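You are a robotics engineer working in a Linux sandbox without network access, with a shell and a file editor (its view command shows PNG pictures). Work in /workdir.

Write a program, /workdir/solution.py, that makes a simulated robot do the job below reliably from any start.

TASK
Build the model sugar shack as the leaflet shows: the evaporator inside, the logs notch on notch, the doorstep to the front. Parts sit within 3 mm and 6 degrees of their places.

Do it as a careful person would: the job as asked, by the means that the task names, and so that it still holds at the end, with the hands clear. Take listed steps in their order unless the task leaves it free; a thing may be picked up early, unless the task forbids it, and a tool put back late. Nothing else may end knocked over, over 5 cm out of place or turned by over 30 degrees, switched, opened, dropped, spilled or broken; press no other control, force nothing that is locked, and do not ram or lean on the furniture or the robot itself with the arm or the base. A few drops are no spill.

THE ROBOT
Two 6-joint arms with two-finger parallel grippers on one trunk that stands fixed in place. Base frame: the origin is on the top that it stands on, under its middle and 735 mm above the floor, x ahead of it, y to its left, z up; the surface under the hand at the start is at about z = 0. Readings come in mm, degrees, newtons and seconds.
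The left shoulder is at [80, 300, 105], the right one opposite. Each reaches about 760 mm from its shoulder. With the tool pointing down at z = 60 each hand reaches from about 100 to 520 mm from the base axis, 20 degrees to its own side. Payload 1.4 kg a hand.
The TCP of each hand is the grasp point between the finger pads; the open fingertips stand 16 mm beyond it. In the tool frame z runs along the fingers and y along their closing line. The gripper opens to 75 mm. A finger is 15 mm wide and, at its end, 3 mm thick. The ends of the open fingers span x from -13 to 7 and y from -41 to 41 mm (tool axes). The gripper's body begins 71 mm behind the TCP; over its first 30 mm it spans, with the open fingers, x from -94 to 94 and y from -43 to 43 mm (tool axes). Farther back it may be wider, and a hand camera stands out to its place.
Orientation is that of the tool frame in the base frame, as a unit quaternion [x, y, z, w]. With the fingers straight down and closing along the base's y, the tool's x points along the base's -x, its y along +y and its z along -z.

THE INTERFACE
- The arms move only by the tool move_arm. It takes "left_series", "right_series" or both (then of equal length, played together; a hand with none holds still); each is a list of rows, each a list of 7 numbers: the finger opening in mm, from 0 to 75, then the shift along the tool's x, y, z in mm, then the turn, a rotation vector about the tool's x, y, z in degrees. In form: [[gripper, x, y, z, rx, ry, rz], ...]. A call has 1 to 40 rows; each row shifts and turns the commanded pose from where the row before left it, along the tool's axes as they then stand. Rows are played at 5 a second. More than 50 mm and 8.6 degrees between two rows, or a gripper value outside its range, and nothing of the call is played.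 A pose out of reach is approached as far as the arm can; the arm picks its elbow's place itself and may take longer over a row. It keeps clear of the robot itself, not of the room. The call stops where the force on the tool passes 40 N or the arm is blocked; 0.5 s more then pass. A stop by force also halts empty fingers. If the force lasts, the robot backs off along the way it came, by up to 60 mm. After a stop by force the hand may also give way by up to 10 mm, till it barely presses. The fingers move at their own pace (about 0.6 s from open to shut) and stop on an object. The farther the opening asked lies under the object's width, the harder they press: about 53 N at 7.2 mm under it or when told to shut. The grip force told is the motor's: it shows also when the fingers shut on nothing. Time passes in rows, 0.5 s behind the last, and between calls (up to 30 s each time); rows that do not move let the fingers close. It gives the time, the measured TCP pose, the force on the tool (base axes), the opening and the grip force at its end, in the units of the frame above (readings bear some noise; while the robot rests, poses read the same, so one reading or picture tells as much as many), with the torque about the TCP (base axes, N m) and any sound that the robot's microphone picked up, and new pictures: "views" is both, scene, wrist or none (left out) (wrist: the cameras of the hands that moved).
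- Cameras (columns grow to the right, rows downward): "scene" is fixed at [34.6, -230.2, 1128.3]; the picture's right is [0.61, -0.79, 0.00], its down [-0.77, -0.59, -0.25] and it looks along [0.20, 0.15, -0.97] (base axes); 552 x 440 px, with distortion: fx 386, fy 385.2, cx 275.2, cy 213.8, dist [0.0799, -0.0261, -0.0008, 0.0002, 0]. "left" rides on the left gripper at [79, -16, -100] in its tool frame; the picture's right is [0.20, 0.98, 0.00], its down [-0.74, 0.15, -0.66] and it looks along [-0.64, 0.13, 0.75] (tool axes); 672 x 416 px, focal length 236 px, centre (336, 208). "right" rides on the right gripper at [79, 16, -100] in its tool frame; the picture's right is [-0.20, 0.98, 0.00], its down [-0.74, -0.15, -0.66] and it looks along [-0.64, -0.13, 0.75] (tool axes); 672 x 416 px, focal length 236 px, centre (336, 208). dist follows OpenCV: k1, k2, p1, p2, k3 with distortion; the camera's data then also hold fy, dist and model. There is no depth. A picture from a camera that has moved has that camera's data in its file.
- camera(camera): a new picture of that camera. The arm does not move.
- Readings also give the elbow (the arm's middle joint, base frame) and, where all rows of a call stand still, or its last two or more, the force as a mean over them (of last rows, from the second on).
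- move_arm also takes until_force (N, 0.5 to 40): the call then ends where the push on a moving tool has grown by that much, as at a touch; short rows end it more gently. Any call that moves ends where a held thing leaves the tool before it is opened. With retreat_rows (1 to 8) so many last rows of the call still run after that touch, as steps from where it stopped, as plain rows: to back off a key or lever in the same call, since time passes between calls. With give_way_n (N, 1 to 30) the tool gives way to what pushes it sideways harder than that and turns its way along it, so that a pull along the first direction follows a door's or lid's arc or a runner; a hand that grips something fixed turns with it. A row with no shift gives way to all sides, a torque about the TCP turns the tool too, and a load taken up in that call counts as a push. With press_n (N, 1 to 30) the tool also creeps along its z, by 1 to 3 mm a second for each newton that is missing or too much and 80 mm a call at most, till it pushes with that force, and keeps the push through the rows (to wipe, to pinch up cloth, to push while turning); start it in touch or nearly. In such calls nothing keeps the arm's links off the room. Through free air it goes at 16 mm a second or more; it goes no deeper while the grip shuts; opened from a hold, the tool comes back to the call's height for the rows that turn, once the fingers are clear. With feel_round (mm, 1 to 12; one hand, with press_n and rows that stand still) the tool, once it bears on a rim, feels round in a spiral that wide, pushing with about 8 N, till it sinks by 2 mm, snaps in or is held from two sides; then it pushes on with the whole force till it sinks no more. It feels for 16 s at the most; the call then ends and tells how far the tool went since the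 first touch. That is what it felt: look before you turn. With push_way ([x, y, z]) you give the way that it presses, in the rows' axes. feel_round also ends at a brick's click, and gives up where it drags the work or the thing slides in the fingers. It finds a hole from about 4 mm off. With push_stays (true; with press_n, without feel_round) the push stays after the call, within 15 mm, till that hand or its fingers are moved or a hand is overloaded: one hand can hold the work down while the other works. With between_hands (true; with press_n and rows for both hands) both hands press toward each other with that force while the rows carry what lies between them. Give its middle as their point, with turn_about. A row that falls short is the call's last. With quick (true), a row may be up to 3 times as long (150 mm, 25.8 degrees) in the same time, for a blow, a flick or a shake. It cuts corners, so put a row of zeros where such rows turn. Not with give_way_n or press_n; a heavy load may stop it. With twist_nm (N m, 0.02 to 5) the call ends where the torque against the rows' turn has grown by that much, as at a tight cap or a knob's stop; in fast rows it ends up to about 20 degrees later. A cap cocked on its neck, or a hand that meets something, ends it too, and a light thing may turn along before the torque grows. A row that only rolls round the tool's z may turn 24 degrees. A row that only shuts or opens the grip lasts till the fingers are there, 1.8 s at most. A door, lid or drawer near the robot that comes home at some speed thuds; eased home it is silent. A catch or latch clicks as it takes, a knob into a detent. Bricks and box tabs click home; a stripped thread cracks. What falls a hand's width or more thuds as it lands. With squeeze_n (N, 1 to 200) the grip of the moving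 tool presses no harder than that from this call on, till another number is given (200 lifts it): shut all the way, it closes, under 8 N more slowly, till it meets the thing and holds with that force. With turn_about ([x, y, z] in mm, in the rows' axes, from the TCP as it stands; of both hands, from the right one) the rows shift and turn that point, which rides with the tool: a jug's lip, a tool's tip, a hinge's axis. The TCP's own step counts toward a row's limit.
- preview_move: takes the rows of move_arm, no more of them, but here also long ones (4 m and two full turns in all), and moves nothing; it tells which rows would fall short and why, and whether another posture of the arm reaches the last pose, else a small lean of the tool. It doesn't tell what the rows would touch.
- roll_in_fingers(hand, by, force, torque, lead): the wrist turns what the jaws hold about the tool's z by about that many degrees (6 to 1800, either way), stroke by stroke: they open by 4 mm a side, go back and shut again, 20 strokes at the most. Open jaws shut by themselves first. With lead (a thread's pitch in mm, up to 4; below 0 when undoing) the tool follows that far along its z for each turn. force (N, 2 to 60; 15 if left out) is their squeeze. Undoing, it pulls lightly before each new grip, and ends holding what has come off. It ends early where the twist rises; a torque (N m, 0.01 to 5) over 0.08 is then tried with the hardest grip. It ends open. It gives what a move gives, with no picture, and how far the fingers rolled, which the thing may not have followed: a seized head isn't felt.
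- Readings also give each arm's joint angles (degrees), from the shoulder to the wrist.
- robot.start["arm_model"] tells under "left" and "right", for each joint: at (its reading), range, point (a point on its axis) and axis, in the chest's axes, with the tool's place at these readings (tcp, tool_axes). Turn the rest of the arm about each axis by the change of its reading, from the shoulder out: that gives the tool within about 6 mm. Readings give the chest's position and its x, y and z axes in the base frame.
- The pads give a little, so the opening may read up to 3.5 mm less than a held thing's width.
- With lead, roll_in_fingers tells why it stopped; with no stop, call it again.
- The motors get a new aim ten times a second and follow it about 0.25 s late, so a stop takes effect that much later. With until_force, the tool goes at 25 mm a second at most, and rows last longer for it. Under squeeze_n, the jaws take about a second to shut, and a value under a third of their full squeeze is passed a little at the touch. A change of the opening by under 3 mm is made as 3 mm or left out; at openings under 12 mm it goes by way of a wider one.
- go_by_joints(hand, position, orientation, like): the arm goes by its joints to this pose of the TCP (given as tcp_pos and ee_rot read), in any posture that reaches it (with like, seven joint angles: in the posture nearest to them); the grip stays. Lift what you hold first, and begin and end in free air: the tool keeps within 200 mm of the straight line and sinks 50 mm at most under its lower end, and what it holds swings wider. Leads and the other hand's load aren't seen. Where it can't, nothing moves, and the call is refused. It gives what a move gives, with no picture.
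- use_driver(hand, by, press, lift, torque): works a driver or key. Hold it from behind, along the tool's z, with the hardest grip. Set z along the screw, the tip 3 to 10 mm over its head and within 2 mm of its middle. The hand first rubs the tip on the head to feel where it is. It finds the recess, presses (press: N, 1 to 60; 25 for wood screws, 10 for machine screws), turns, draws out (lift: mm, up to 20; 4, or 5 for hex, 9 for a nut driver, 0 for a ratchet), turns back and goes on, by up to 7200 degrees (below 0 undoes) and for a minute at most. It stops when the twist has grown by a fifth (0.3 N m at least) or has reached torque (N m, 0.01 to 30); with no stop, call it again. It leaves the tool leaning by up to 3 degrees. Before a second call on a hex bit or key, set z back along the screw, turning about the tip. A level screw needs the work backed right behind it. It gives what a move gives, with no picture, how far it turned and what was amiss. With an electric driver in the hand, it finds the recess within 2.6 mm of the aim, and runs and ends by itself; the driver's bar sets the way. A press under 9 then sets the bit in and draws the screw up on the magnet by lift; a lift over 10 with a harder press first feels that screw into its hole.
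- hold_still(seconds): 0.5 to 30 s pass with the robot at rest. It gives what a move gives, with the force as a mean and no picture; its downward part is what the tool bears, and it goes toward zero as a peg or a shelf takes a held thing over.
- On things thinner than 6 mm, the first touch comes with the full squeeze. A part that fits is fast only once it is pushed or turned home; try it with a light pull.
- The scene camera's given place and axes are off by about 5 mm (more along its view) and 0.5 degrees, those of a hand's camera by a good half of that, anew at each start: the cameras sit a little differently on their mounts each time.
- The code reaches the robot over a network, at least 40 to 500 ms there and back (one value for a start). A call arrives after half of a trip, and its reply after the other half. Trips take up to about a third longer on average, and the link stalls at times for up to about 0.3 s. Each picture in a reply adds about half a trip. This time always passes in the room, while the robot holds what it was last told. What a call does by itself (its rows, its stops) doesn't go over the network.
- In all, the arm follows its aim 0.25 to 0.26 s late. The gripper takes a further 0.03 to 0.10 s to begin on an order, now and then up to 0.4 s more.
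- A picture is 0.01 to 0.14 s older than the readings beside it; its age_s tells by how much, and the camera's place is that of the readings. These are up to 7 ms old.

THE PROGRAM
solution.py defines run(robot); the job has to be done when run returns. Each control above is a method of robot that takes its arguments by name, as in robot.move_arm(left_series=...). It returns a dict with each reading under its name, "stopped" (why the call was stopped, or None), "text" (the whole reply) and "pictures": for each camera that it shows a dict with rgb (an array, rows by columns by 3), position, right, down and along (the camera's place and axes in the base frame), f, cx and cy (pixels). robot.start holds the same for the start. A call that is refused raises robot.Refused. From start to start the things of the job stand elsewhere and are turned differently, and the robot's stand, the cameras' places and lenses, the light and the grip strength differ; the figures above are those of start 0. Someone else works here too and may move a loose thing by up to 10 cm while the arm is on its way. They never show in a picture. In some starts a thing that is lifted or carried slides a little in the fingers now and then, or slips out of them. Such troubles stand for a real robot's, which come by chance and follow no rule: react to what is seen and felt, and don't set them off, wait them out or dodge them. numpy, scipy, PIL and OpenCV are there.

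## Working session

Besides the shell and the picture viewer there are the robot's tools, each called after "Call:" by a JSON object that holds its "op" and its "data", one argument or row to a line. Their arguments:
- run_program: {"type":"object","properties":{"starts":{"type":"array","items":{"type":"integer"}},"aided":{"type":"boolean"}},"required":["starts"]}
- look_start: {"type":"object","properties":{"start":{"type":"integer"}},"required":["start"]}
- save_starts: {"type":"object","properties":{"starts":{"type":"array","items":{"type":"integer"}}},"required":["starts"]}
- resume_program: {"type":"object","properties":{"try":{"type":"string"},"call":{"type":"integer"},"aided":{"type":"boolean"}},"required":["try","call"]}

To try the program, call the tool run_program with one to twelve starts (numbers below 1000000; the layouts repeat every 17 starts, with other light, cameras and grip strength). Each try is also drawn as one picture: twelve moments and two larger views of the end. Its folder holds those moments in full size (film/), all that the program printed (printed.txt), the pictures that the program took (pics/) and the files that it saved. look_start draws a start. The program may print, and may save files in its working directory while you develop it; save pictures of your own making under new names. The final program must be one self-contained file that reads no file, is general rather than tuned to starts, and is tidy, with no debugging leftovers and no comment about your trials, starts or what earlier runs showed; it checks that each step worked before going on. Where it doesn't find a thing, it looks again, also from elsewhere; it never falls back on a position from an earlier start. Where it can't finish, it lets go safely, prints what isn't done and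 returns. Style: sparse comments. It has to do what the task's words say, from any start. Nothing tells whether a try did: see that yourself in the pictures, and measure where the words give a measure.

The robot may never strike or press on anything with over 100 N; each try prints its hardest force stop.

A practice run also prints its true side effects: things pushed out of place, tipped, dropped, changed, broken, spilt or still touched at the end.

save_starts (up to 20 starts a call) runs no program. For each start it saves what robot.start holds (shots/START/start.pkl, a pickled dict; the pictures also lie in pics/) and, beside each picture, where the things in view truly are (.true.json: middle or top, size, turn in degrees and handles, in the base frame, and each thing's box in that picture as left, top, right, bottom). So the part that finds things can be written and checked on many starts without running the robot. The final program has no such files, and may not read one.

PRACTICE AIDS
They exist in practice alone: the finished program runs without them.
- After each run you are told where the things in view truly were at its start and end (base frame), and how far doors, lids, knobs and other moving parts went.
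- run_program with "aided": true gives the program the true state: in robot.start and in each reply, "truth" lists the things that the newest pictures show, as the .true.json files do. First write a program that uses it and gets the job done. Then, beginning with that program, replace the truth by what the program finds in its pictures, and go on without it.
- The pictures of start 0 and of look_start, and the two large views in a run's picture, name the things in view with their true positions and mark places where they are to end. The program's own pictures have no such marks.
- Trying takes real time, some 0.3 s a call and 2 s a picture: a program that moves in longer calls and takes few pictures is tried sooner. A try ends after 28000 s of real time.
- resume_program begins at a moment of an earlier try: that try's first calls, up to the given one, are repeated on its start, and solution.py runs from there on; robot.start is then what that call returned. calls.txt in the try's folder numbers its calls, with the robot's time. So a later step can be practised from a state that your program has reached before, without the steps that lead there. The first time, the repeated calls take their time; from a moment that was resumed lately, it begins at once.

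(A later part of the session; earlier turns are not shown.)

```bash
cd /workdir && sed -n 715,790p runs/025_start32/trace.txt | cut -c1-260
```

```text
  TRUTH base [394.0, 14.0] 113.0 2:-1,0,0 3:0,0,0 4:1,0,0 5:0,0,0 6:-1,0,0 7:0,0,0 8:0,0,0
STEP 9 long log t628 call 468
 PLAN long log left cost 0.9 at [500. 257.   9.] grasp [-34.   0.  12.] w 18 18.0 tilt 10 spot None cpu 0.4
   nudge z42.8 err [-1.05  0.5  -2.4   0.15  0.25 -0.07] dq [-0.    0.05  0.47 -0.25  0.14 -0.08] lag [ 0.2   0.79  0.01 -0.22 -0.59  0.08]
  travel left t633 3 to [501. 291.  40.] q [  4.  41.  67.  71.  81. -92.] err [-1.05  0.5  -2.4 ]
  grip 38.0 -> 38.6 0.1
  look #71 left call 472 shift [ 0.83  1.02 -0.1   0.07  0.14  0.05] lea0.86 lon0.97 lon0.93 sho0.96 + [] - [] ? []
       base shift rel tool [-1.02 -1.03  0.16 -0.07 -0.14 -0.05]
   nudge z42.8 err [ 0.46 -0.05 -1.24  0.09  0.03 -0.02] dq [ 0.04  0.19 -0.03 -0.13  0.09  0.02] lag [ 0.13 -1.17  0.45 -0.26 -0.43 -0.02]
   nudge z34.1 err [-0.02  1.2   0.23 -0.01 -0.31  0.06] dq [-0.15 -0.37  0.58 -0.5   0.01 -0.09] lag [ 0.15  0.31  0.05 -0.1  -0.01  0.09]
   nudge z27.7 err [ 0.42 -0.29  0.27 -0.02 -0.1  -0.02] dq [ 0.03 -0.01 -0.05 -0.04 -0.02  0.01] lag [ 0.14  0.8   0.53 -0.46  0.02 -0.01]
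   nudge z22.8 err [ 0.37  0.72 -0.97 -0.01  0.03  0.01] dq [-0.1   0.16 -0.04 -0.07 -0.01 -0.09] lag [ 0.1   0.56  0.58 -0.46  0.01  0.09]
   nudge z20.8 err [-0.09  0.29 -0.09  0.01 -0.01 -0.06] dq [-0.03 -0.04  0.09 -0.05  0.01 -0.09] lag [ 0.19 -0.78  0.36 -0.36 -0.01  0.09]
  grip 8 -> 16.5 48.1
   nudge z24.4 err [-1.37  0.55 -1.94  0.13  0.37  0.01] dq [-0.02  0.13  0.23  0.02  0.11 -0.01] lag [ 0.02 -0.96 -0.85  0.46 -0.11  0.01]
   nudge z29.0 err [ 0.06  0.17  0.95  0.1   0.04 -0.02] dq [ 0.01  0.03 -0.27  0.28  0.1  -0.  ] lag [-0.01 -1.02 -0.44  0.24 -0.1   0.  ]
   nudge z35.0 err [-0.71  0.32 -1.39  0.11  0.2  -0.  ] dq [ 0.    0.09  0.18 -0.05  0.1   0.  ] lag [-0.   -0.93 -0.85  0.58 -0.1  -0.  ]
   nudge z42.8 err [-0.83  0.19 -0.38  0.11  0.25 -0.01] dq [ 0.02  0.08 -0.05  0.23  0.1   0.01] lag [-0.02 -0.94 -0.72  0.37 -0.1  -0.01]
       held fit m0.93 n182 px0.00 tool-axes shift [-0.3   0.2   0.46 -0.01 -0.13 -0.15] belief shift [-0.12  0.14  0.28 -0.03 -0.07 -0.14]
       held fit m0.92 n181 px0.00 tool-axes shift [-0.63  0.38  1.4  -0.11 -0.1  -0.17] belief shift [-0.12  0.14  0.28 -0.03 -0.07 -0.14]
       held fit m0.92 n181 px0.00 tool-axes shift [-0.69  0.43  1.58 -0.08 -0.08 -0.21] belief shift [-0.12  0.14  0.28 -0.03 -0.07 -0.14]
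  look #72 left call 483 shift [ 0.24 -0.23 -0.2  -0.07 -0.04  0.04] lea0.90 lon0.98 sho0.95 lon0.93 + [] - [] ? []
       base shift rel tool [-0.49  0.27 -0.07  0.07  0.04 -0.06]
 PUT call 483
 TROUBLE the left arm stopped: stopped in row 5 (left hand): the held thing left the tool; the commanded pose is now the measured one call 485
 SEARCH ['long log']
   nudge z223.0 err [ 0.12 -0.57  0.46 -0.2  -0.03  0.06] dq [ 0.01  0.07 -0.23  0.05 -0.09  0.1 ] lag [ 0.2  -0.96  0.71 -0.42  0.5  -0.47]
  travel left t655 1 to [373.  86. 223.] q [ 55.  15.  79.  77. 128. -84.] err [ 0.12 -0.57  0.46]
  grip 75 -> 74.8 0.0
  look #73 left call 489 shift [-1.3   0.51 -0.61  0.21 -0.08 -0.04] lea1.00 lon0.99 lon0.99 lon0.83 + ['long log'] - [] ? []
       base shift rel tool [ 1.02 -1.33  0.85 -0.21  0.08  0.04]
   nudge z231.7 err [-0.68 -0.11  0.58 -0.02 -0.19 -0.07] dq [ 0.17 -0.23  0.06  0.07  0.08  0.12] lag [-0.41 -0.41  0.39  0.34  0.35 -0.55]
  travel left t664 1 to [296. 324. 232.] q [  30.  -24.  115.   80.  131. -107.] err [-0.68 -0.11  0.58]
  look #74 left call 492 shift [-0.76 -0.06  0.26 -0.25 -0.06 -0.23] lea0.97 roo0.97 lon0.98 sho0.98 sho0.95 lon0.82 + [] - [] ? []
       base shift rel tool [ 1.7   1.42 -1.69  0.25  0.07  0.22]
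 searched; missing [] t664 [('lon', 420, 33), ('sho', 367, 69), ('bas', 390, 16), ('lon', 357, 6), ('lon', 460, 259), ('sho', 409, -31), ('sho', 487, 372), ('sho', 410, -31), ('sho', 455, 418), ('cup', 375, -424), ('eva', 388, 19), ('gab', 349, -187), ('roo', 
STEP 9 long log t664 call 492
   nudge z78.1 err [ 0.39  0.15 -0.19  0.33 -0.29  0.  ] dq [ 0.07 -0.22  0.19 -0.41  0.25  0.13] lag [-0.25  0.96 -0.8  -0.02 -0.71  0.29]
  travel left t677 1 to [433. 259.  78.] q [-12.  27.  95.  66.  57.  93.] err [ 0.39  0.15 -0.19]
  look #75 left call 495 shift [ 0.38 -2.02 -0.51 -0.06 -0.12  0.  ] lea1.00 lon0.88 lon0.99 lon0.83 sho0.91 + [] - [] ? []
       base shift rel tool [-0.55  2.08  0.35  0.05  0.12 -0.02]
   nudge z92.8 err [ 0.15  0.05 -1.47  0.31  0.22 -0.08] dq [-0.03  0.34  0.06 -0.14 -0.04 -0.18] lag [ 0.21  0.32  0.4  -0.31  0.47 -0.2 ]
  travel left t687 3 to [277. 176.  91.] q [ 63.   3. 126.  52. 139. -29.] err [ 0.15  0.05 -1.47]
  look #76 left call 498 shift [-0.38 -0.59  0.31 -0.12  0.23  0.25] lea0.96 lon0.97 lon0.94 lon0.98 + [] - [] ? []
       base shift rel tool [ 0.04  0.27 -0.17  0.12 -0.22 -0.24]
   nudge z149.1 err [ 0.12 -0.15 -1.93 -0.03  0.19 -0.11] dq [ 0.01  0.23 -0.03  0.03 -0.04 -0.1 ] lag [-0.16  0.6   0.47 -0.5  -0.36  0.1 ]
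  travel left t698 5 to [597. 343. 147.] q [-13.  30.  76.  41.  72. 109.] err [ 0.12 -0.15 -1.93]
  look #77 left call 501 shift [ 0.4   0.26 -0.2  -0.06  0.1  -0.06] lea0.91 lon0.94 lon0.98 + [] - [] ? []
   nudge z88.3 err [-0.51  0.6  -1.35 -0.19  0.13  0.12] dq [-0.01 -0.07  0.29 -0.28 -0.19  0.1 ] lag [ 0.01  0.66  0.18 -0.12  0.59 -0.43]
  travel left t710 5 to [241. 125.  87.] q [ 75.  12. 118.  61. 139. -14.] err [-0.51  0.6  -1.35]
  look #78 left call 505 shift [-0.33 -0.48  0.47 -0.21  0.08  0.04] lea0.90 lon0.93 lon0.97 lon0.96 + [] - [] ? []
       base shift rel tool [ 0.4   0.69 -0.65  0.21 -0.08 -0.03]
 INSPECTED long log [484. 216.] roll -25 looks 4 chances [0, 0, 0, 0, 0, 0, 0, 0, 1, 2, 5, 11, 18, 23, 21, 13, 4, 1, 2, 0, 0, 0, 0, 0, 0, 0, 0, 0, 0, 0, 0, 0, 0, 0, 0, 0] true [([488.0, 213.0, 9.0], 32)]
 PLAN long log left cost 2.3 at [207. 196.   9.] grasp [-34.   0.  12.] w 18 18.0 tilt 10 spot None cpu 1.1
  grip 38.0 -> 37.8 0.1
   nudge z83.8 err [-0.29 -0.45  0.73 -0.27 -0.25 -0.27] dq [ 0.09 -0.4   0.05  0.01 -0.13 -0.16] lag [-0.26 -0.17  0.41  0.38 -0.29 -0.19]
  travel left t718 1 to [196. 228.  85.] q [ 32. -26. 134.  63.  84. -42.] err [-0.29 -0.45  0.73]
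  look #79 left call 509 shift [-1.33 -0.25 -0.8   0.16 -0.31 -0.15] lea0.80 lon0.93 lon0.95 lon0.93 + [] - [] ? []
       base shift rel tool [ 1.46  0.52  0.34 -0.17  0.31  0.15]
   nudge z56.8 err [-0.2  -0.06 -0.61  0.12  0.21  0.01] dq [ 0.05  0.26 -0.01 -0.02  0.    0.06] lag [-0.05  0.24  0.51 -0.48 -0.37 -0.06]
  travel left t722 3 to [196. 228.  56.] q [ 32. -24. 139.  57.  84. -42.] err [-0.2  -0.06 -0.61]
  look #80 left call 512 shift [-0.39  0.44 -0.52  0.06  0.06  0.1 ] lea0.83 lon0.95 lon0.92 lon0.94 + [] - [] ? []
   nudge z46.3 err [ 0.01  0.2  -0.85  0.17  0.01  0.03] dq [ 0.08  0.14  0.13 -0.18  0.15  0.09] lag [-0.08  0.34  0.5  -0.42 -0.15 -0.09]
   nudge z38.1 err [-0.37  0.2  -0.68 -0.    0.11  0.11] dq [-0.05  0.05  0.13 -0.09 -0.05  0.06] lag [-0.09  0.44  0.5  -0.51 -0.3  -0.06]
   nudge z31.7 err [-0.85  0.44 -0.95  0.06  0.17  0.14] dq [-0.02  0.03  0.21 -0.08 -0.02  0.12] lag [ 0.17  0.47  0.38 -0.52  0.02 -0.12]
   nudge z26.7 err [ 0.55  0.08 -0.8   0.04  0.19  0.2 ] dq [-0.2   0.41 -0.05 -0.17 -0.07  0.01] lag [ 0.2   0.07  0.57 -0.43  0.07 -0.01]
   nudge z22.8 err [ 0.74 -0.54  0.38  0.01 -0.06  0.02] dq [ 0.07  0.15 -0.18 -0.03  0.05  0.08] lag [ 0.12 -0.21  0.71 -0.5  -0.05 -0.08]
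   nudge z20.8 err [-0.76  0.64 -0.07  0.05  0.03  0.12] dq [-0.03 -0.19  0.13  0.1   0.04  0.09] lag [-0.12  0.13  0.35 -0.55 -0.04 -0.09]
  grip 8 -> 16.5 44.5
   nudge z24.4 err [-1.48  0.74  0.11  0.1   0.19 -0.01] dq [ 0.03 -0.21  0.1   0.32 -0.01  0.02] lag [-0.03 -0.39 -0.75  0.24  0.01 -0.02]
   nudge z29.5 err [ 0.13  0.05  0.36 -0.06 -0.08  0.1 ] dq [-0.06 -0.12 -0.01  0.03 -0.    0.04] lag [-0.09 -0.45 -0.71  0.53  0.   -0.04]
   nudge z36.2 err [ 0.21 -0.2   1.02 -0.01 -0.08 -0.08] dq [ 0.05 -0.09 -0.19  0.21  0.02 -0.03] lag [-0.05 -0.52 -0.57  0.39 -0.02  0.03]
   nudge z45.0 err [ 0.1   0.22  0.35 -0.05 -0.09  0.09] dq [-0.09 -0.14 -0.    0.04  0.    0.01] lag [-0.07 -0.49 -0.77  0.56 -0.   -0.01]
   nudge z56.6 err [-0.66  0.38  1.12 -0.01 -0.08  0.02] dq [ 0.03 -0.34 -0.07  0.32  0.04  0.05] lag [-0.03 -0.29 -0.7   0.28 -0.04 -0.05]
       held fit m0.97 n177 px0.00 tool-axes shift [-0.77  0.02  0.23  0.13  0.07  0.35] belief shift [-0.53 -0.04  0.07  0.04  0.05  0.31]
  look #81 left call 525 shift [ 0.53  0.2   0.28 -0.17 -0.04 -0.04] lon0.94 lon0.93 lon0.97 + [] - [] ? []
```

```bash
cd /workdir && sed -n 685,750p runs/025_start25/trace.txt | cut -c1-260
```

```text
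   nudge z90.9 err [ 0.44 -0.25  1.74 -0.04 -0.03  0.01] dq [-0.04  0.02 -0.43  0.36  0.01 -0.03] lag [-0.11 -0.08 -0.34  0.24 -0.01  0.03]
  look #73 left call 429 shift [ 0.01  0.05  0.3   0.    0.02 -0.02] cup0.80 + [] - [] ? []
       base shift rel tool [ 0.03 -0.07 -0.29 -0.01 -0.02  0.02]
  CHECK True m0.90 s0.308 n223 share 1.0 [ 0.43  0.99  0.11  0.45 -0.11  0.24]
  CHECK True m0.88 s0.356 n237 share 1.0 [ 0.73  1.28  2.05  3.28 -1.59  0.43]
  CHECK True m0.88 s0.357 n237 share 1.0 [ 0.74  1.31  2.19  3.82 -1.69  0.44]
  SEATS 5:1.1,-0.5,-0.2 6:0.3,0.5,-0.2 7:-0.1,-0.1,-0.2 8:0.2,0.8,-0.1
  TRUTH base [260.0, 20.0] 107.0 2:1,0,0 3:0,1,0 4:0,0,0 5:1,0,0 6:1,0,0 7:1,0,0 8:0,1,0
STEP 9 long log t550 call 429
 PLAN long log left cost 0.9 at [421. 247.   9.] grasp [-34.   0.  12.] w 18 18.0 tilt 10 spot None cpu 0.4
   nudge z43.0 err [-0.62 -1.19 -0.84 -0.07 -0.02 -0.32] dq [ 0.16 -0.09  0.32 -0.23 -0.07 -0.16] lag [-0.36  0.89  0.08 -0.14 -0.38 -0.25]
  travel left t556 4 to [422. 280.  42.] q [  6.  23.  95.  61.  82. -84.] err [-0.62 -1.19 -0.84]
  grip 38.0 -> 38.6 0.1
  look #74 left call 433 shift [0.95 0.79 0.52 0.29 0.28 0.07] cup1.00 lon0.85 lon0.91 + [] - [] ? []
       base shift rel tool [-1.01 -0.75 -0.03 -0.29 -0.28 -0.07]
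   nudge z34.2 err [-0.63 -0.1  -1.37 -0.03 -0.04  0.1 ] dq [ 0.01 -0.08  0.44 -0.43 -0.02  0.12] lag [-0.01  0.02  0.19 -0.17 -0.33  0.21]
   nudge z27.8 err [ 1.17 -0.1   0.51  0.07 -0.37 -0.04] dq [ 0.05 -0.12  0.05 -0.31  0.1   0.01] lag [-0.05  0.82  0.42 -0.22 -0.1  -0.01]
   nudge z22.9 err [ 0.01 -0.49 -1.27  0.06 -0.15 -0.11] dq [ 0.11 -0.03  0.35 -0.47  0.08  0.  ] lag [-0.26  0.73  0.14 -0.01 -0.08 -0.  ]
  grip 8 -> 16.6 52.7
   nudge z24.3 err [-1.63  0.04 -1.71 -0.05  0.38  0.02] dq [-0.02  0.12  0.23  0.03 -0.09 -0.  ] lag [ 0.02 -0.9  -0.84  0.46  0.09  0.  ]
   nudge z29.0 err [-0.38  0.24  0.68 -0.07 -0.01  0.07] dq [-0.06 -0.14  0.04  0.09 -0.06  0.01] lag [ 0.06 -0.67 -0.72  0.44  0.06 -0.01]
   nudge z35.0 err [-0.68 -0.84 -0.35 -0.08  0.05  0.01] dq [ 0.1  -0.07  0.18 -0.09 -0.09  0.12] lag [ 0.05 -0.7  -0.88  0.66  0.09 -0.12]
 TROUBLE the left arm stopped: stopped (left hand): the held thing left the tool; the commanded pose is now the measured one call 442
 SEARCH ['long log']
   nudge z225.1 err [ 0.14 -0.05  1.31 -0.03 -0.38 -0.03] dq [ 0.06 -0.22  0.06 -0.21  0.13 -0.02] lag [ 0.17 -0.5   0.33  0.66  0.34 -0.32]
  travel left t569 1 to [384. 242. 226.] q [ 25.  -9.  99.  65. 106. -93.] err [ 0.14 -0.05  1.31]
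  grip 75 -> 75.0 0.2
  look #75 left call 446 shift [ 0.07  0.87  0.06 -0.04  0.06  0.01] lea0.92 cup0.87 lon0.99 lon0.90 lon0.93 + ['long log'] - [] ? []
       base shift rel tool [ 0.17 -0.63 -0.34  0.04 -0.05 -0.02]
   nudge z225.8 err [-0.67  0.52  0.29 -0.03  0.01 -0.02] dq [ 0.07 -0.17  0.03  0.18 -0.02  0.08] lag [ 0.11 -0.45  0.47  0.22  0.47 -0.08]
  travel left t576 1 to [286. 211. 226.] q [ 58. -21. 117.  77. 136. -90.] err [-0.67  0.52  0.29]
  look #76 left call 449 shift [-0.39  1.68 -0.22  0.04 -0.01 -0.02] lea0.84 roo0.90 cup0.90 gab0.90 gab0.96 chi0.90 lon0.99 lon0.92 sho0.97 + [] - [] ? []
       base shift rel tool [ 0.48 -1.74  0.36 -0.04  0.01  0.03]
 searched; missing [] t577 [('lea', 557, 20), ('cup', 429, 60), ('lon', 222, 13), ('lon', 221, 13), ('sho', 455, 377), ('lon', 517, 240), ('sho', 426, 496), ('sho', 270, -29), ('sho', 239, 75), ('gab', 373, -420), ('roo', 457, -198), ('gab', 574, -329), ('bas'
STEP 9 long log t577 call 449
   nudge z165.5 err [ 0.11 -0.23 -0.15  0.19 -0.27 -0.17] dq [ 0.03 -0.08  0.23 -0.36  0.02 -0.22] lag [-0.2   0.8   0.21 -0.04 -0.43  0.56]
  travel left t588 3 to [612. 269. 165.] q [-7. 32. 73. 35. 68. 90.] err [ 0.11 -0.23 -0.15]
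  look #77 left call 452 shift [ 0.47 -0.08 -1.09 -0.24  0.1   0.24] lea1.00 lon0.91 sho0.99 + [] - [] ? []
   nudge z68.4 err [ 0.38  0.01 -0.25 -0.25 -0.13  0.23] dq [-0.2  -0.03  0.05 -0.17 -0.22  0.04] lag [ 0.38  0.55  0.37 -0.22  0.63 -0.41]
  travel left t597 3 to [269. 304.  68.] q [ 10. -11. 127.  62.  90. -72.] err [ 0.38  0.01 -0.25]
  look #78 left call 455 shift [-1.2   0.63 -0.56  0.15  0.11 -0.03] lon0.91 lon0.91 lon0.83 sho0.96 + [] - [] ? []
   nudge z82.1 err [ 0.41 -0.12  0.39 -0.16 -0.21 -0.13] dq [-0.08 -0.18  0.05 -0.12 -0.11 -0.19] lag [ 0.26 -0.46  0.36 -0.28 -0.27  0.56]
  travel left t600 1 to [272. 236.  83.] q [ 24. -16. 128.  55.  88. -52.] err [ 0.41 -0.12  0.39]
  look #79 left call 458 shift [ 0.09  0.69 -0.37  0.12 -0.1  -0.02] lea0.92 cup0.88 lon0.97 lon0.93 lon0.87 + [] - [] ? []
       base shift rel tool [-0.22 -0.88  0.87 -0.12  0.11  0.02]
 INSPECTED long log [517. 240.] roll -0 looks 3 chances [0, 0, 0, 0, 0, 0, 0, 0, 0, 0, 0, 0, 0, 0, 1, 1, 2, 5, 86, 4, 1, 0, 0, 0, 0, 0, 0, 0, 0, 0, 0, 0, 0, 0, 0, 0] true [([518.0, 238.0, 9.0], 0), ([518.0, 238.0, 9.0], 0)]
   nudge z109.9 err [-0.3  -0.43 -0.35  0.23  0.2   0.07] dq [ 0.13 -0.08  0.05  0.07  0.32  0.13] lag [-0.3   0.79 -0.61 -0.07 -0.72  0.25]
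  travel left t609 1 to [528. 352. 110.] q [-20.  30.  83.  53.  63. 103.] err [-0.3  -0.43 -0.35]
  look #80 left call 461 shift [-0.38 -0.06 -0.93  0.02 -0.1  -0.15] cup0.89 lon0.85 lon0.98 lon0.93 sho0.90 + [] - [] ? []
 INSPECTED long log [410. 249.] roll -55 looks 1 chances [0, 0, 0, 0, 5, 5, 9, 50, 25, 5, 1, 0, 0, 0, 0, 0, 0, 0, 0, 0, 0, 0, 0, 0, 0, 0, 0, 0, 0, 0, 0, 0, 0, 0, 0, 0] true [([413.0, 248.0, 9.0], 59)]
 PLAN long log left cost 1.0 at [192. 247.   9.] grasp [-34.   0.  12.] w 18 18.0 tilt 10 spot None cpu 0.4
  grip 38.0 -> 38.0 0.0
   nudge z42.7 err [ 0.09 -0.28 -0.86 -0.18  0.15 -0.15] dq [-0.19  0.16  0.14 -0.3  -0.24 -0.34] lag [ 0.03  0.27  0.32 -0.12  0.6  -0.06]
  travel left t617 3 to [173. 219.  42.] q [ 29. -29. 144.  63. 101.  87.] err [ 0.09 -0.28 -0.86]
  look #81 left call 465 shift [-1.28 -0.07  0.52  0.13  0.    0.1 ] lon0.96 lon0.93 lon0.98 + [] - [] ? []
       base shift rel tool [ 0.98 -0.1  -0.06 -0.14 -0.01 -0.1 ]
   nudge z34.0 err [ 0.34  0.84 -1.59 -0.01  0.13  0.04] dq [-0.44  0.21  0.28 -0.44 -0.08 -0.4 ] lag [ 0.27  0.31  0.35 -0.16  0.55  0.4 ]
   nudge z27.5 err [-0.59 -0.17 -0.79 -0.03  0.06 -0.15] dq [ 0.11 -0.    0.19 -0.16 -0.06 -0.04] lag [ 0.13  0.44  0.38 -0.44  0.06  0.42]
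   nudge z22.7 err [ 0.92  0.02 -0.66 -0.1  -0.09  0.07] dq [-0.23  0.12  0.1  -0.37 -0.04 -0.16] lag [ 0.07  0.34  0.42 -0.2   0.04  0.16]
   nudge z20.7 err [-0.35  0.27 -0.2   0.03  0.11 -0.02] dq [-0.06  0.03  0.03  0.04 -0.03 -0.08] lag [ 0.24  0.36  0.39 -0.41  0.03  0.08]
  grip 8 -> 16.6 49.0
   nudge z23.6 err [-1.11  0.44 -0.37  0.18  0.27  0.03] dq [0.09 0.1  0.04 0.21 0.03 0.12] lag [-0.09 -0.67 -0.68  0.33 -0.03 -0.12]
   nudge z28.2 err [-0.04  0.43  0.4   0.09  0.08  0.14] dq [-0.09  0.03 -0.11  0.2   0.05  0.05] lag [-0.07 -0.63 -0.59  0.35 -0.05 -0.05]
   nudge z34.2 err [-0.64 -0.16  0.4   0.11  0.09  0.04] dq [ 0.24  0.   -0.1   0.27  0.05  0.28] lag [-0.08 -0.6  -0.62  0.33 -0.05 -0.28]
   nudge z42.0 err [ 0.05 -0.01  1.21  0.04  0.04  0.12] dq [ 0.01  0.01 -0.29  0.36  0.02  0.13] lag [-0.2  -0.61 -0.48  0.24 -0.02 -0.49]
       held fit m0.92 n182 px0.00 tool-axes shift [-0.36 -0.    0.39 -0.03 -0.24  0.46] belief shift [-0.15 -0.05  0.22 -0.06 -0.13  0.38]
```

```bash
cd /workdir && cp -r src src_025 && cat src/a_geom.py src/b_parts.py
```

```text
"""Builds the model sugar shack: finds the parts with the hand cameras and sets them in the leaflet's order."""
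import itertools
from contextlib import suppress
from functools import cache
from types import SimpleNamespace as Fit

import cv2
import numpy as np
from scipy.linalg import block_diag
from scipy.spatial import ConvexHull
from scipy.spatial.transform import Rotation

# ---------------------------------------------------------------- poses (4 x 4, mm, degrees)

X, Y, Z = np.eye(3)
SAME = np.eye(4)


def pose(place=(0, 0, 0), axes=np.eye(3)):
    T = np.eye(4)
    T[:3, :3], T[:3, 3] = axes, place
    return T


def turn(axis, degrees):
    return pose(axes=Rotation.from_rotvec(np.asarray(axis, float) * degrees, degrees=True).as_matrix())


def spin(axis, degrees):
    """Rotation matrices about the x, y or z axis (0, 1, 2) for an array of angles."""
    a = np.radians(degrees)
    R = np.zeros(np.shape(a) + (3, 3))
    i, j = (axis + 1) % 3, (axis + 2) % 3
    R[..., axis, axis] = 1
    R[..., i, i] = R[..., j, j] = np.cos(a)
    R[..., j, i], R[..., i, j] = np.sin(a), -np.sin(a)
    return R


def aligned(a, b):
    """The least turn that takes direction a to direction b."""
    axis = np.cross(a, b)
    sine = np.linalg.norm(axis)
    return turn(axis / sine if sine > 1e-9 else X, np.degrees(np.arctan2(sine, np.dot(a, b))))


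def inv(T):
    return pose(-T[:3, :3].T @ T[:3, 3], T[:3, :3].T)


def carry(T, points):
    return np.asarray(points, float) @ np.swapaxes(T[..., :3, :3], -1, -2) + T[..., None, :3, 3]


def shifted(T, by):
    T = T.copy()
    T[..., :3, 3] += by
    return T


def twist_pose(v):
    return pose(v[:3], Rotation.from_rotvec(v[3:]).as_matrix())


def pose_twist(T):
    return np.r_[T[:3, 3], Rotation.from_matrix(T[:3, :3]).as_rotvec()]


def adjoint(T):
    A = np.zeros((6, 6))
    A[:3, :3] = A[3:, 3:] = T[:3, :3]
    A[:3, 3:] = np.cross(T[:3, 3], T[:3, :3].T).T
    return A


def gap(A, B):
    """Distance and angle between two poses."""
    v = pose_twist(inv(A) @ B)
    return np.linalg.norm(v[:3]), np.degrees(np.linalg.norm(v[3:]))


def blend(A, B, share):
    return A @ twist_pose(pose_twist(inv(A) @ B) * share)


def spread(mm, degrees, axes=SAME):
    """Covariance of a pose from its standard deviations along the given axes."""
    A = adjoint(axes)
    return A * np.r_[np.broadcast_to(mm, 3), np.radians(np.broadcast_to(degrees, 3))] ** 2 @ A.T


# ---------------------------------------------------------------- shapes

def box(x, y, z):
    spans = [s if isinstance(s, tuple) else (-s, s) for s in (x, y, z)]
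    return np.array(list(itertools.product(*spans)), float)


def prism(outline, x):
    return np.array([(end, y, z) for end in (x if isinstance(x, tuple) else (-x, x)) for y, z in outline], float)


def ring(radius, z, sides=16):
    a = (np.arange(sides) + .5) * 2 * np.pi / sides
    return np.c_[radius * np.cos(a), radius * np.sin(a), np.full(sides, z)]


def lathe(*profile, sides=16):
    return np.vstack([ring(radius, z, sides) for radius, z in profile])


def rim(x, y, z):
    return np.array([(x[0], y[0], z), (x[1], y[0], z), (x[1], y[1], z), (x[0], y[1], z)], float)


class Shape:
    """A union of convex solids (corner points, material), with outlines drawn on upward faces."""

    def __init__(self, solids, outlines=()):
        self.solids = [(np.asarray(points, float), MATERIALS.index(material)) for points, material in solids]
        self.corners = np.vstack([points for points, _ in self.solids] + list(outlines))
        planes, self.first, face_material, edges, sides = [], [], [], [], []
        offset = 0
        for points, material in self.solids:
            equations = ConvexHull(points).equations
            equations = equations[np.unique(equations.round(4) + 0., axis=0, return_index=True)[1]]
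            on = np.abs(points @ equations[:, :3].T + equations[:, 3]) < 1e-3
            for a, b in zip(*np.nonzero(np.triu(on.T.astype(int) @ on == 2, 1))):
                edges.append(np.flatnonzero(on[:, a] & on[:, b]) + offset)
                sides.append((equations[a, :3], equations[b, :3]))
            self.first.append(len(planes))
            planes += list(equations)
            face_material += [material] * len(equations)
            offset += len(points)
        solid_edges = len(edges)
        for outline in outlines:
            edges += [(offset + i, offset + (i + 1) % len(outline)) for i in range(len(outline))]
            sides += [(Z, Z)] * len(outline)
            offset += len(outline)
        self.planes, self.edges, self.sides = np.array(planes), np.array(edges), np.array(sides)
        self.face_material = np.array(face_material)
        boxes = [np.c_[np.r_[np.eye(3), -np.eye(3)], np.r_[-points.max(0), points.min(0)]] for points, _ in self.solids]
        self.walls = np.vstack([np.r_[a, b] for a, b in zip(np.split(self.planes, self.first[1:]), boxes)])
        self.drawn = np.arange(len(edges)) >= solid_edges
        self.sharp = self.drawn | ((self.sides[:, 0] * self.sides[:, 1]).sum(1) < .72)
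        self.size = np.linalg.norm(np.ptp(self.corners, axis=0))

    def cast(self, origin, rays):
        """Depth and face of each ray's first hit (inf for a miss)."""
        slope = rays @ self.planes[:, :3].T
        slope[slope == 0] = 1e-12
        t = -(self.planes[:, :3] @ origin + self.planes[:, 3]) / slope
        entering = np.where(slope < 0, t, -np.inf)
        enter = np.maximum.reduceat(entering, self.first, axis=1)
        leave = np.minimum.reduceat(np.where(slope > 0, t, np.inf), self.first, axis=1)
        depth = np.where((enter < leave) & (enter > 0), enter, np.inf).min(1)
        return depth, (entering == depth[:, None]).argmax(1)

    def distance(self, points):
        """How far points are outside the shape (a lower bound; below zero inside)."""
        heights = self.walls[:, :3] @ points.T + self.walls[:, 3:]
        return np.min([part.max(0) for part in np.split(heights, self.first[1:] + 6 * np.arange(1, len(self.first)))], 0)

    def scatter(self, count):
        """Points spread over the surface, with their normals (as long as their share of area) and materials."""
        faces, normals, materials = [], [], []
        for points, material in self.solids:
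            hull = ConvexHull(points)
            faces += list(points[hull.simplices])
            normals += list(hull.equations[:, :3])
            materials += [material] * len(hull.simplices)
        faces = np.array(faces)
        total = np.cumsum(np.linalg.norm(np.cross(faces[:, 1] - faces[:, 0], faces[:, 2] - faces[:, 0]), axis=1)) / 2
        k = np.searchsorted(total, (np.arange(count) + .5) * total[-1] / count)
        points = (faces[k] * np.random.default_rng(0).dirichlet((1.3,) * 3, count)[..., None]).sum(1)
        normals, materials = np.array(normals)[k], np.array(materials)[k]
        bare = self.distance(points + .3 * normals) > 0
        return points[bare], normals[bare] * total[-1] / count, materials[bare]

    def skin(self, spacing, count):
        """Points along the edges and on the faces."""
        lines = [np.linspace(a, b, 2 + int(np.linalg.norm(b - a) / spacing)) for a, b in self.corners[self.edges]]
        points = np.vstack(lines + [self.scatter(count)[0]])
        return points[np.unique((points * 2 / spacing).round(), axis=0, return_index=True)[1]]


class Obstacles:
    """The table and bodies (shape, pose) on it."""

    def __init__(self, bodies):
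        corners = [carry(T, shape.corners) for shape, T in bodies]
        self.bodies = [(shape, inv(T)) for shape, T in bodies]
        self.low, self.high = np.array([c.min(0) for c in corners]), np.array([c.max(0) for c in corners])

    def clearance(self, balls, radii, most, table=True):
        """The room, up to most, that each set of balls has."""
        points, radii = balls.reshape(-1, 3), np.broadcast_to(radii, balls.shape[:2]).ravel()
        room = np.minimum(points[:, 2] - radii if table else np.inf + radii, most)
        low, high = points - (radii + most)[:, None], points + (radii + most)[:, None]
        for i in np.flatnonzero(((self.low < high.max(0)) & (self.high > low.min(0))).all(1)):
            near = np.flatnonzero(low[:, 2] < self.high[i, 2])
            near = near[((low[near] < self.high[i]) & (high[near] > self.low[i])).all(1)]
            if len(near):
                shape, back = self.bodies[i]
                room[near] = np.minimum(room[near], shape.distance(carry(back, points[near])) - radii[near])
        return room.reshape(balls.shape[:2]).min(1)
# ---------------------------------------------------------------- the kit

MATERIALS = ['table', 'light wood', 'dark wood', 'green', 'red', 'blue', 'yellow', 'grey', 'dark', 'white', 'steel',
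             'any']
TIP = 16
FINGER = [(TIP, -6, 3), (-10, -27, 7.5), (-32, -45, 17), (-50, -62, 24), (-62, -92, 25)]  # z, far x, thickness
HALF_TURNS = [SAME, turn(Z, 180)]
LOG_TURNS = HALF_TURNS + [turn(X, 180), turn(Y, 180)]
ROLLS = np.arange(-90, 90, 5)


class Kind:
    """A kind of part. A pinch is (middle, closing axis, width, depths of the fingertips past the middle, cost).

    A bulky part is best held on the camera's side, where it hides the least."""

    def __init__(self, name, count, shape, symmetries=(SAME,), pinches=(), lookalikes=(), skews=(), notch=0,
                 yaws=(0, 360), bulky=False):
        self.name, self.count, self.shape, self.notch, self.yaws, self.bulky = name, count, shape, notch, yaws, bulky
        self.symmetries, self.lookalikes = np.array(symmetries), list(lookalikes)
        self.hull, self.surface = Shape([(shape.corners, 'grey')]), shape.scatter(500)
        self.skin, self.fine_skin = shape.skin(7, 200), shape.skin(4, 600)
        volumes = [ConvexHull(points).volume for points, _ in shape.solids]
        self.middle = np.average([points.mean(0) for points, _ in shape.solids], 0, volumes)
        self.downs = np.array([-Z, Y]) if notch else self.stable_sides() if pinches else -Z[None]
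        self.rests = [self.laid(aligned(down, -Z)) for i, down in enumerate(self.downs)
                      if not (self.symmetries[:, :3, :3] @ down @ self.downs[:i].T > .96).any()]
        self.grips = [grip for pinch in pinches for grip in self.pinched(*pinch, skews)]
        self.grasps, self.picks, self.costs = (np.array([getattr(grip, name) for grip in self.grips])
                                               for name in ('grasp', 'pick', 'cost'))

    def pinched(self, middle, axis, width, depths, cost, skews):
        """Tool poses for a pinch. Out of level reach the hand picks askew, and the part tips into the pads."""
        levels, reaches = np.array(FINGER)[::-1, :2].T
        for side, angle in itertools.product((1, -1), range(0, 360, 10)):
            centred = pose(middle) @ aligned(Y, side * np.array(axis, float)) @ turn(Y, angle)
            x, y, z = carry(inv(centred), self.fine_skin).T
            for depth in depths:
                level = z + TIP - depth
                if ((abs(y) > width / 2 + .5) & (level < TIP + 1) & (x < 8) & (x > np.interp(level, levels, reaches) - 1)).any():
                    continue
                grasp = centred @ pose((depth - TIP) * Z)
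                drawbacks = .3 * (1 - depth / max(depths)) + self.bulky * (.6 - middle[0] * np.sign(grasp[0, 0]) / 30)
                for skew in [0] + [s * skew for skew in skews for s in (-1, 1) if grasp[2, 2] < -.7]:
                    tipped = pose(middle) @ turn(np.cross(axis, Z), skew) @ pose(np.negative(middle))
                    yield Fit(grasp=grasp, pick=tipped @ grasp, width=width, span=width + .6 * abs(skew),
                              cost=cost + drawbacks + .5 * bool(skew))

    def stable_sides(self):
        """The directions that can point down as it lies on the table, upright first."""
        planes = self.hull.planes
        feet = self.middle - planes[:, :3] * (planes[:, :3] @ self.middle + planes[:, 3])[:, None]
        beyond = np.where(planes[:, :3] @ planes[:, :3].T < .995, feet @ planes[:, :3].T + planes[:, 3], -1)
        downs = planes[beyond.max(1) < -.3, :3]
        return downs[np.argsort(downs[:, 2])]

    def laid(self, T):
        """The nearest pose in which it lies on the table; a log may have rolled by any angle."""
        downs = (T[:3, 0] * T[2, 0] - Z)[None] if self.notch else self.downs @ T[:3, :3].T
        T = pose(T[:3, 3]) @ aligned(downs[downs[:, 2].argmin()], -Z) @ pose(axes=T[:3, :3])
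        return shifted(T, -Z * carry(T, self.shape.corners)[:, 2].min())


def log_solids(half, notch, material, sill=False):
    body = [tuple(corner) for corner in ring(9 / np.cos(np.pi / 12), 0, 12)[:, :2]]
    neck = [(s * y, t * z) for s in (-1, 1) for t in (-1, 1) for y, z in ((9, 2.41), (7.75, 4.5))]
    if sill:
        body, neck = ([(y, z) for y, z in outline if z > 0] + [(9, 0), (-9, 0)] for outline in (body, neck))
    solids = [prism(body, notch - 10)]
    for s in (-1, 1):
        solids += [prism(body, (s * (notch + 10), s * half)), prism(neck, (s * (notch - 10), s * (notch + 10)))]
    return [(points, material) for points in solids]


def log_kind(name, half, notch, material, offsets):
    pinches = [((x, 0, 0), turn(X, roll)[:3, 1], 18, (0, 2, 4, 6), abs(x) / 60)
               for roll in range(0, 180, 10) for x in offsets[:3 if roll else None]]
    return Kind(name, 6, Shape(log_solids(half, notch, material)), LOG_TURNS, pinches,
                [pose(x * X) for x in (-36, -16, 16, 36)], notch=notch)


def roll_of(T):
    """How far a log has rolled from lying with its notches up and down."""
    return (np.degrees(np.arctan2(T[2, 1], T[2, 2])) + 90) % 180 - 90


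def notch_outline(eye, x):
    """How far the outline of a log draws in at its notch at x, for each roll; the eye is in its unrolled frame."""
    aslant = abs((np.degrees(np.arctan2(-eye[..., 1:2], eye[..., 2:])) - ROLLS + 90) % 180 - 90)
    hollow = 8.5 * np.hypot(eye[..., 1:2], eye[..., 2:]) / (abs(eye[..., :1] - x) + 1)
    return 9 - np.maximum(9 * np.cos(np.radians(np.clip(aslant - 27, 0, 60))), np.sqrt(np.maximum(81 - hollow ** 2, 0)))


def base_shape():
    sills = [(points + (4, y, 22), material) for y in (-34, 34)
             for points, material in log_solids(75, 54, 'dark wood', sill=True)]
    pockets = [rim((-25, 33), (-13, 13), 22), rim((-20, 12), (-65.3, -45.3), 22), rim((75, 101), (-13, 13), 22),
               ring(14, 22) - 88 * X]
    return Shape([(box(112, 74, (0, 22)), 'green')] + sills, pockets)


def gable_shape():
    solids = [prism([(-55, 4.5), (55, 4.5), (55, 10.5), (0, 49), (-55, 10.5)], 9), box(9, 24, (0, 4.5)),
              box(9, (44, 55), (0, 4.5)), box(9, (-55, -44), (0, 4.5))]
    return Shape([(points, 'grey') for points in solids])


def roof_shape():
    def slab(side, width, top, bottom):
        return [corner for t in (top, bottom) for corner in
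                ((0, 50.6 - 1.22 * t), (side * (width - .573 * t), 50.6 - .7 * width - .819 * t))]

    solids = [box(28.8, 10.85, (42, 66))]
    for side in (-1, 1):
        solids.append(prism(slab(side, 64.7, 0, 3.1), 69))
        solids += [prism(slab(side, 61.6, 3.1, 9.1), (end * 65, end * 69)) for end in (-1, 1)]
    return Shape([(points, 'red') for points in solids])


def around(step):
    return [turn(Z, angle) for angle in range(0, 360, step)]


LEAFLET = Kind('leaflet', 1, Shape([(prism([(0, 0), (4, 0), (148, 262), (144, 264)], 212), 'white')]),
               lookalikes=[pose(x * X) for x in (-83, -40, 40, 83)], yaws=(-100, -80))
BASE = Kind('base', 1, base_shape(), lookalikes=[turn(Z, 180)])
ROOF = Kind('roof', 1, roof_shape(), HALF_TURNS, [((x, 0, 58), Y, 22, (6, 11), 0) for x in (-18, 0, 18)],
            skews=(7,), bulky=True)
CUPOLA = Kind('cupola', 1, Shape([(box(33.6, 16.3, (0, 18.6)), 'white'),
                                  (prism([(-18, 18.6), (18, 18.6), (18, 20.5), (0, 30.4), (-18, 20.5)], 37), 'red')]),
              HALF_TURNS, [((0, 0, 19), Y, 36, (7, 12), 0)], skews=(8, 15))
GABLE = Kind('gable', 2, gable_shape(), HALF_TURNS,
             [((0, y, z), X, 18, depths, abs(y) / 60) for y, z, depths in
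              ((0, 30, (6, 14)), (-18, 22, (6, 14)), (18, 22, (6, 14)), (-40, 13, (4,)), (40, 13, (4,)))],
             skews=(8, 14, 20, 26))
LONG_LOG = log_kind('long log', 75, 54, 'dark wood', (0, -12, 12, -22, 22, -32, 32))
SHORT_LOG = log_kind('short log', 55, 34, 'light wood', (0, -12, 12))
CHIMNEY = Kind('chimney', 1, Shape([(box(11.8, 11.8, (0, 58)), 'grey'), (lathe((6.5, 58), (6.5, 132)), 'any'),
                                    (lathe((10, 132), (1, 139.3)), 'steel')]), around(90),
               [((0, 0, 46), axis, 23.6, (6, 14), 0) for axis in (X, Y)]
               + [((0, 0, z), T[:3, 0], width, depths, cost) for T in around(15)[:12] for z, width, depths, cost in
                  ((80, 13, (6, 12), .3), (100, 13, (6, 12), .4), (115, 13, (6, 12), .5), (132, 20, (5, 10), 1.5))],
               around(30)[1:3])
EVAPORATOR = Kind('evaporator', 1, Shape([(box(27.8, 11.8, (0, 26)), 'dark'), (box(27.2, 11.6, (26, 33.7)), 'steel')]),
                  HALF_TURNS, [((0, 0, 22), Y, 23.4, (4, 8), 0), ((0, 0, 22), X, 55.8, (4, 8), .2)])
DOOR = Kind('door', 1, Shape([(box(15, 8.8, (0, 10.7)), 'grey'), (box(15, (1.3, 8.6), (10.7, 55.8)), 'blue')]),
            pinches=[((0, 5, 46), Y, 7.7, (4, 9), .2), ((0, 5, 42), X, 29.6, (4, 14), 0)],
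            lookalikes=[pose((0, 10, 0)) @ turn(Z, 180)])
BARREL = Kind('barrel', 1, Shape([(lathe((11.6, 0), (13, 2.7), (13, 37.3), (11.6, 40), sides=24), 'yellow')]),
              around(5), [((0, 0, z), T[:3, 0], 26, depths, cost) for T in around(30)[:6]
                          for z, depths, cost in ((27, (4, 11), 0), (36, (4,), .6))])
KINDS = [LEAFLET, BASE, ROOF, CUPOLA, BARREL, DOOR, GABLE, EVAPORATOR, CHIMNEY, LONG_LOG, SHORT_LOG]


class Step:
    """A part's seat, how deep it goes into what holds it, and the side from which it comes.

    Holders are earlier steps on which it rests at two bearings, with some slack."""

    def __init__(self, kind, seat, depth=0, holders=(), bearing=0 * Z, slack=0, away=0 * Z):
        self.kind, self.seat, self.depth, self.away = kind, seat, depth, away
        self.holders, self.bearings, self.slack = holders, seat[:3, 3] + [bearing, -bearing], slack
        self.thing, self.stopovers = None, 0

    def target(self):
        """Its seat, drawn toward where the holders have come to lie."""
        if not self.holders:
            return self.seat
        offsets = np.array([carry(step.thing.local @ inv(step.thing.seat), point)[0] - point
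                            for step, point in zip(self.holders, self.bearings)]) * (1, 1, 0)
        offsets -= offsets.clip(-self.slack, self.slack)
        span = self.bearings[0] - self.bearings[1]
        yaw = np.degrees(np.cross(span, offsets[0] - offsets[1])[2] / (span @ span))
        return shifted(self.seat, offsets.mean(0)) @ turn(Z, yaw)


def leaflet_steps():
    """The parts in the leaflet's order, with their seats on the base; its front is -y."""
    steps, along = [Step(DOOR, pose((-4, -55.3, 15)), 7), Step(EVAPORATOR, pose((4, 0, 15)), 7)], []
    for z in (31, 49, 67):
        across = [Step(SHORT_LOG, pose((4 + x, 0, z)) @ turn(Z, 90), 4.5, along, 34 * Y, .8) for x in (54, -54)]
        along = [Step(LONG_LOG, pose((4, y, z + 9)), 4.5, across, 54 * X, .8) for y in (34, -34)]
        steps += across + along
    gables = [Step(GABLE, pose((4 + x, 0, 76)), 4.5, along, 34 * Y, .2) for x in (54, -54)]
    roof = Step(ROOF, pose((4, 0, 78.7)), 8.5, gables, 54 * X, 1.2)
    return steps + gables + [roof, Step(CUPOLA, pose((4, 0, 135.5)), 8.5, [roof, roof], 29 * X, .2),
                             Step(BARREL, pose((-88, 0, 15)), 7, away=-X), Step(CHIMNEY, pose((88, 0, 15)), 7, away=X)]
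```

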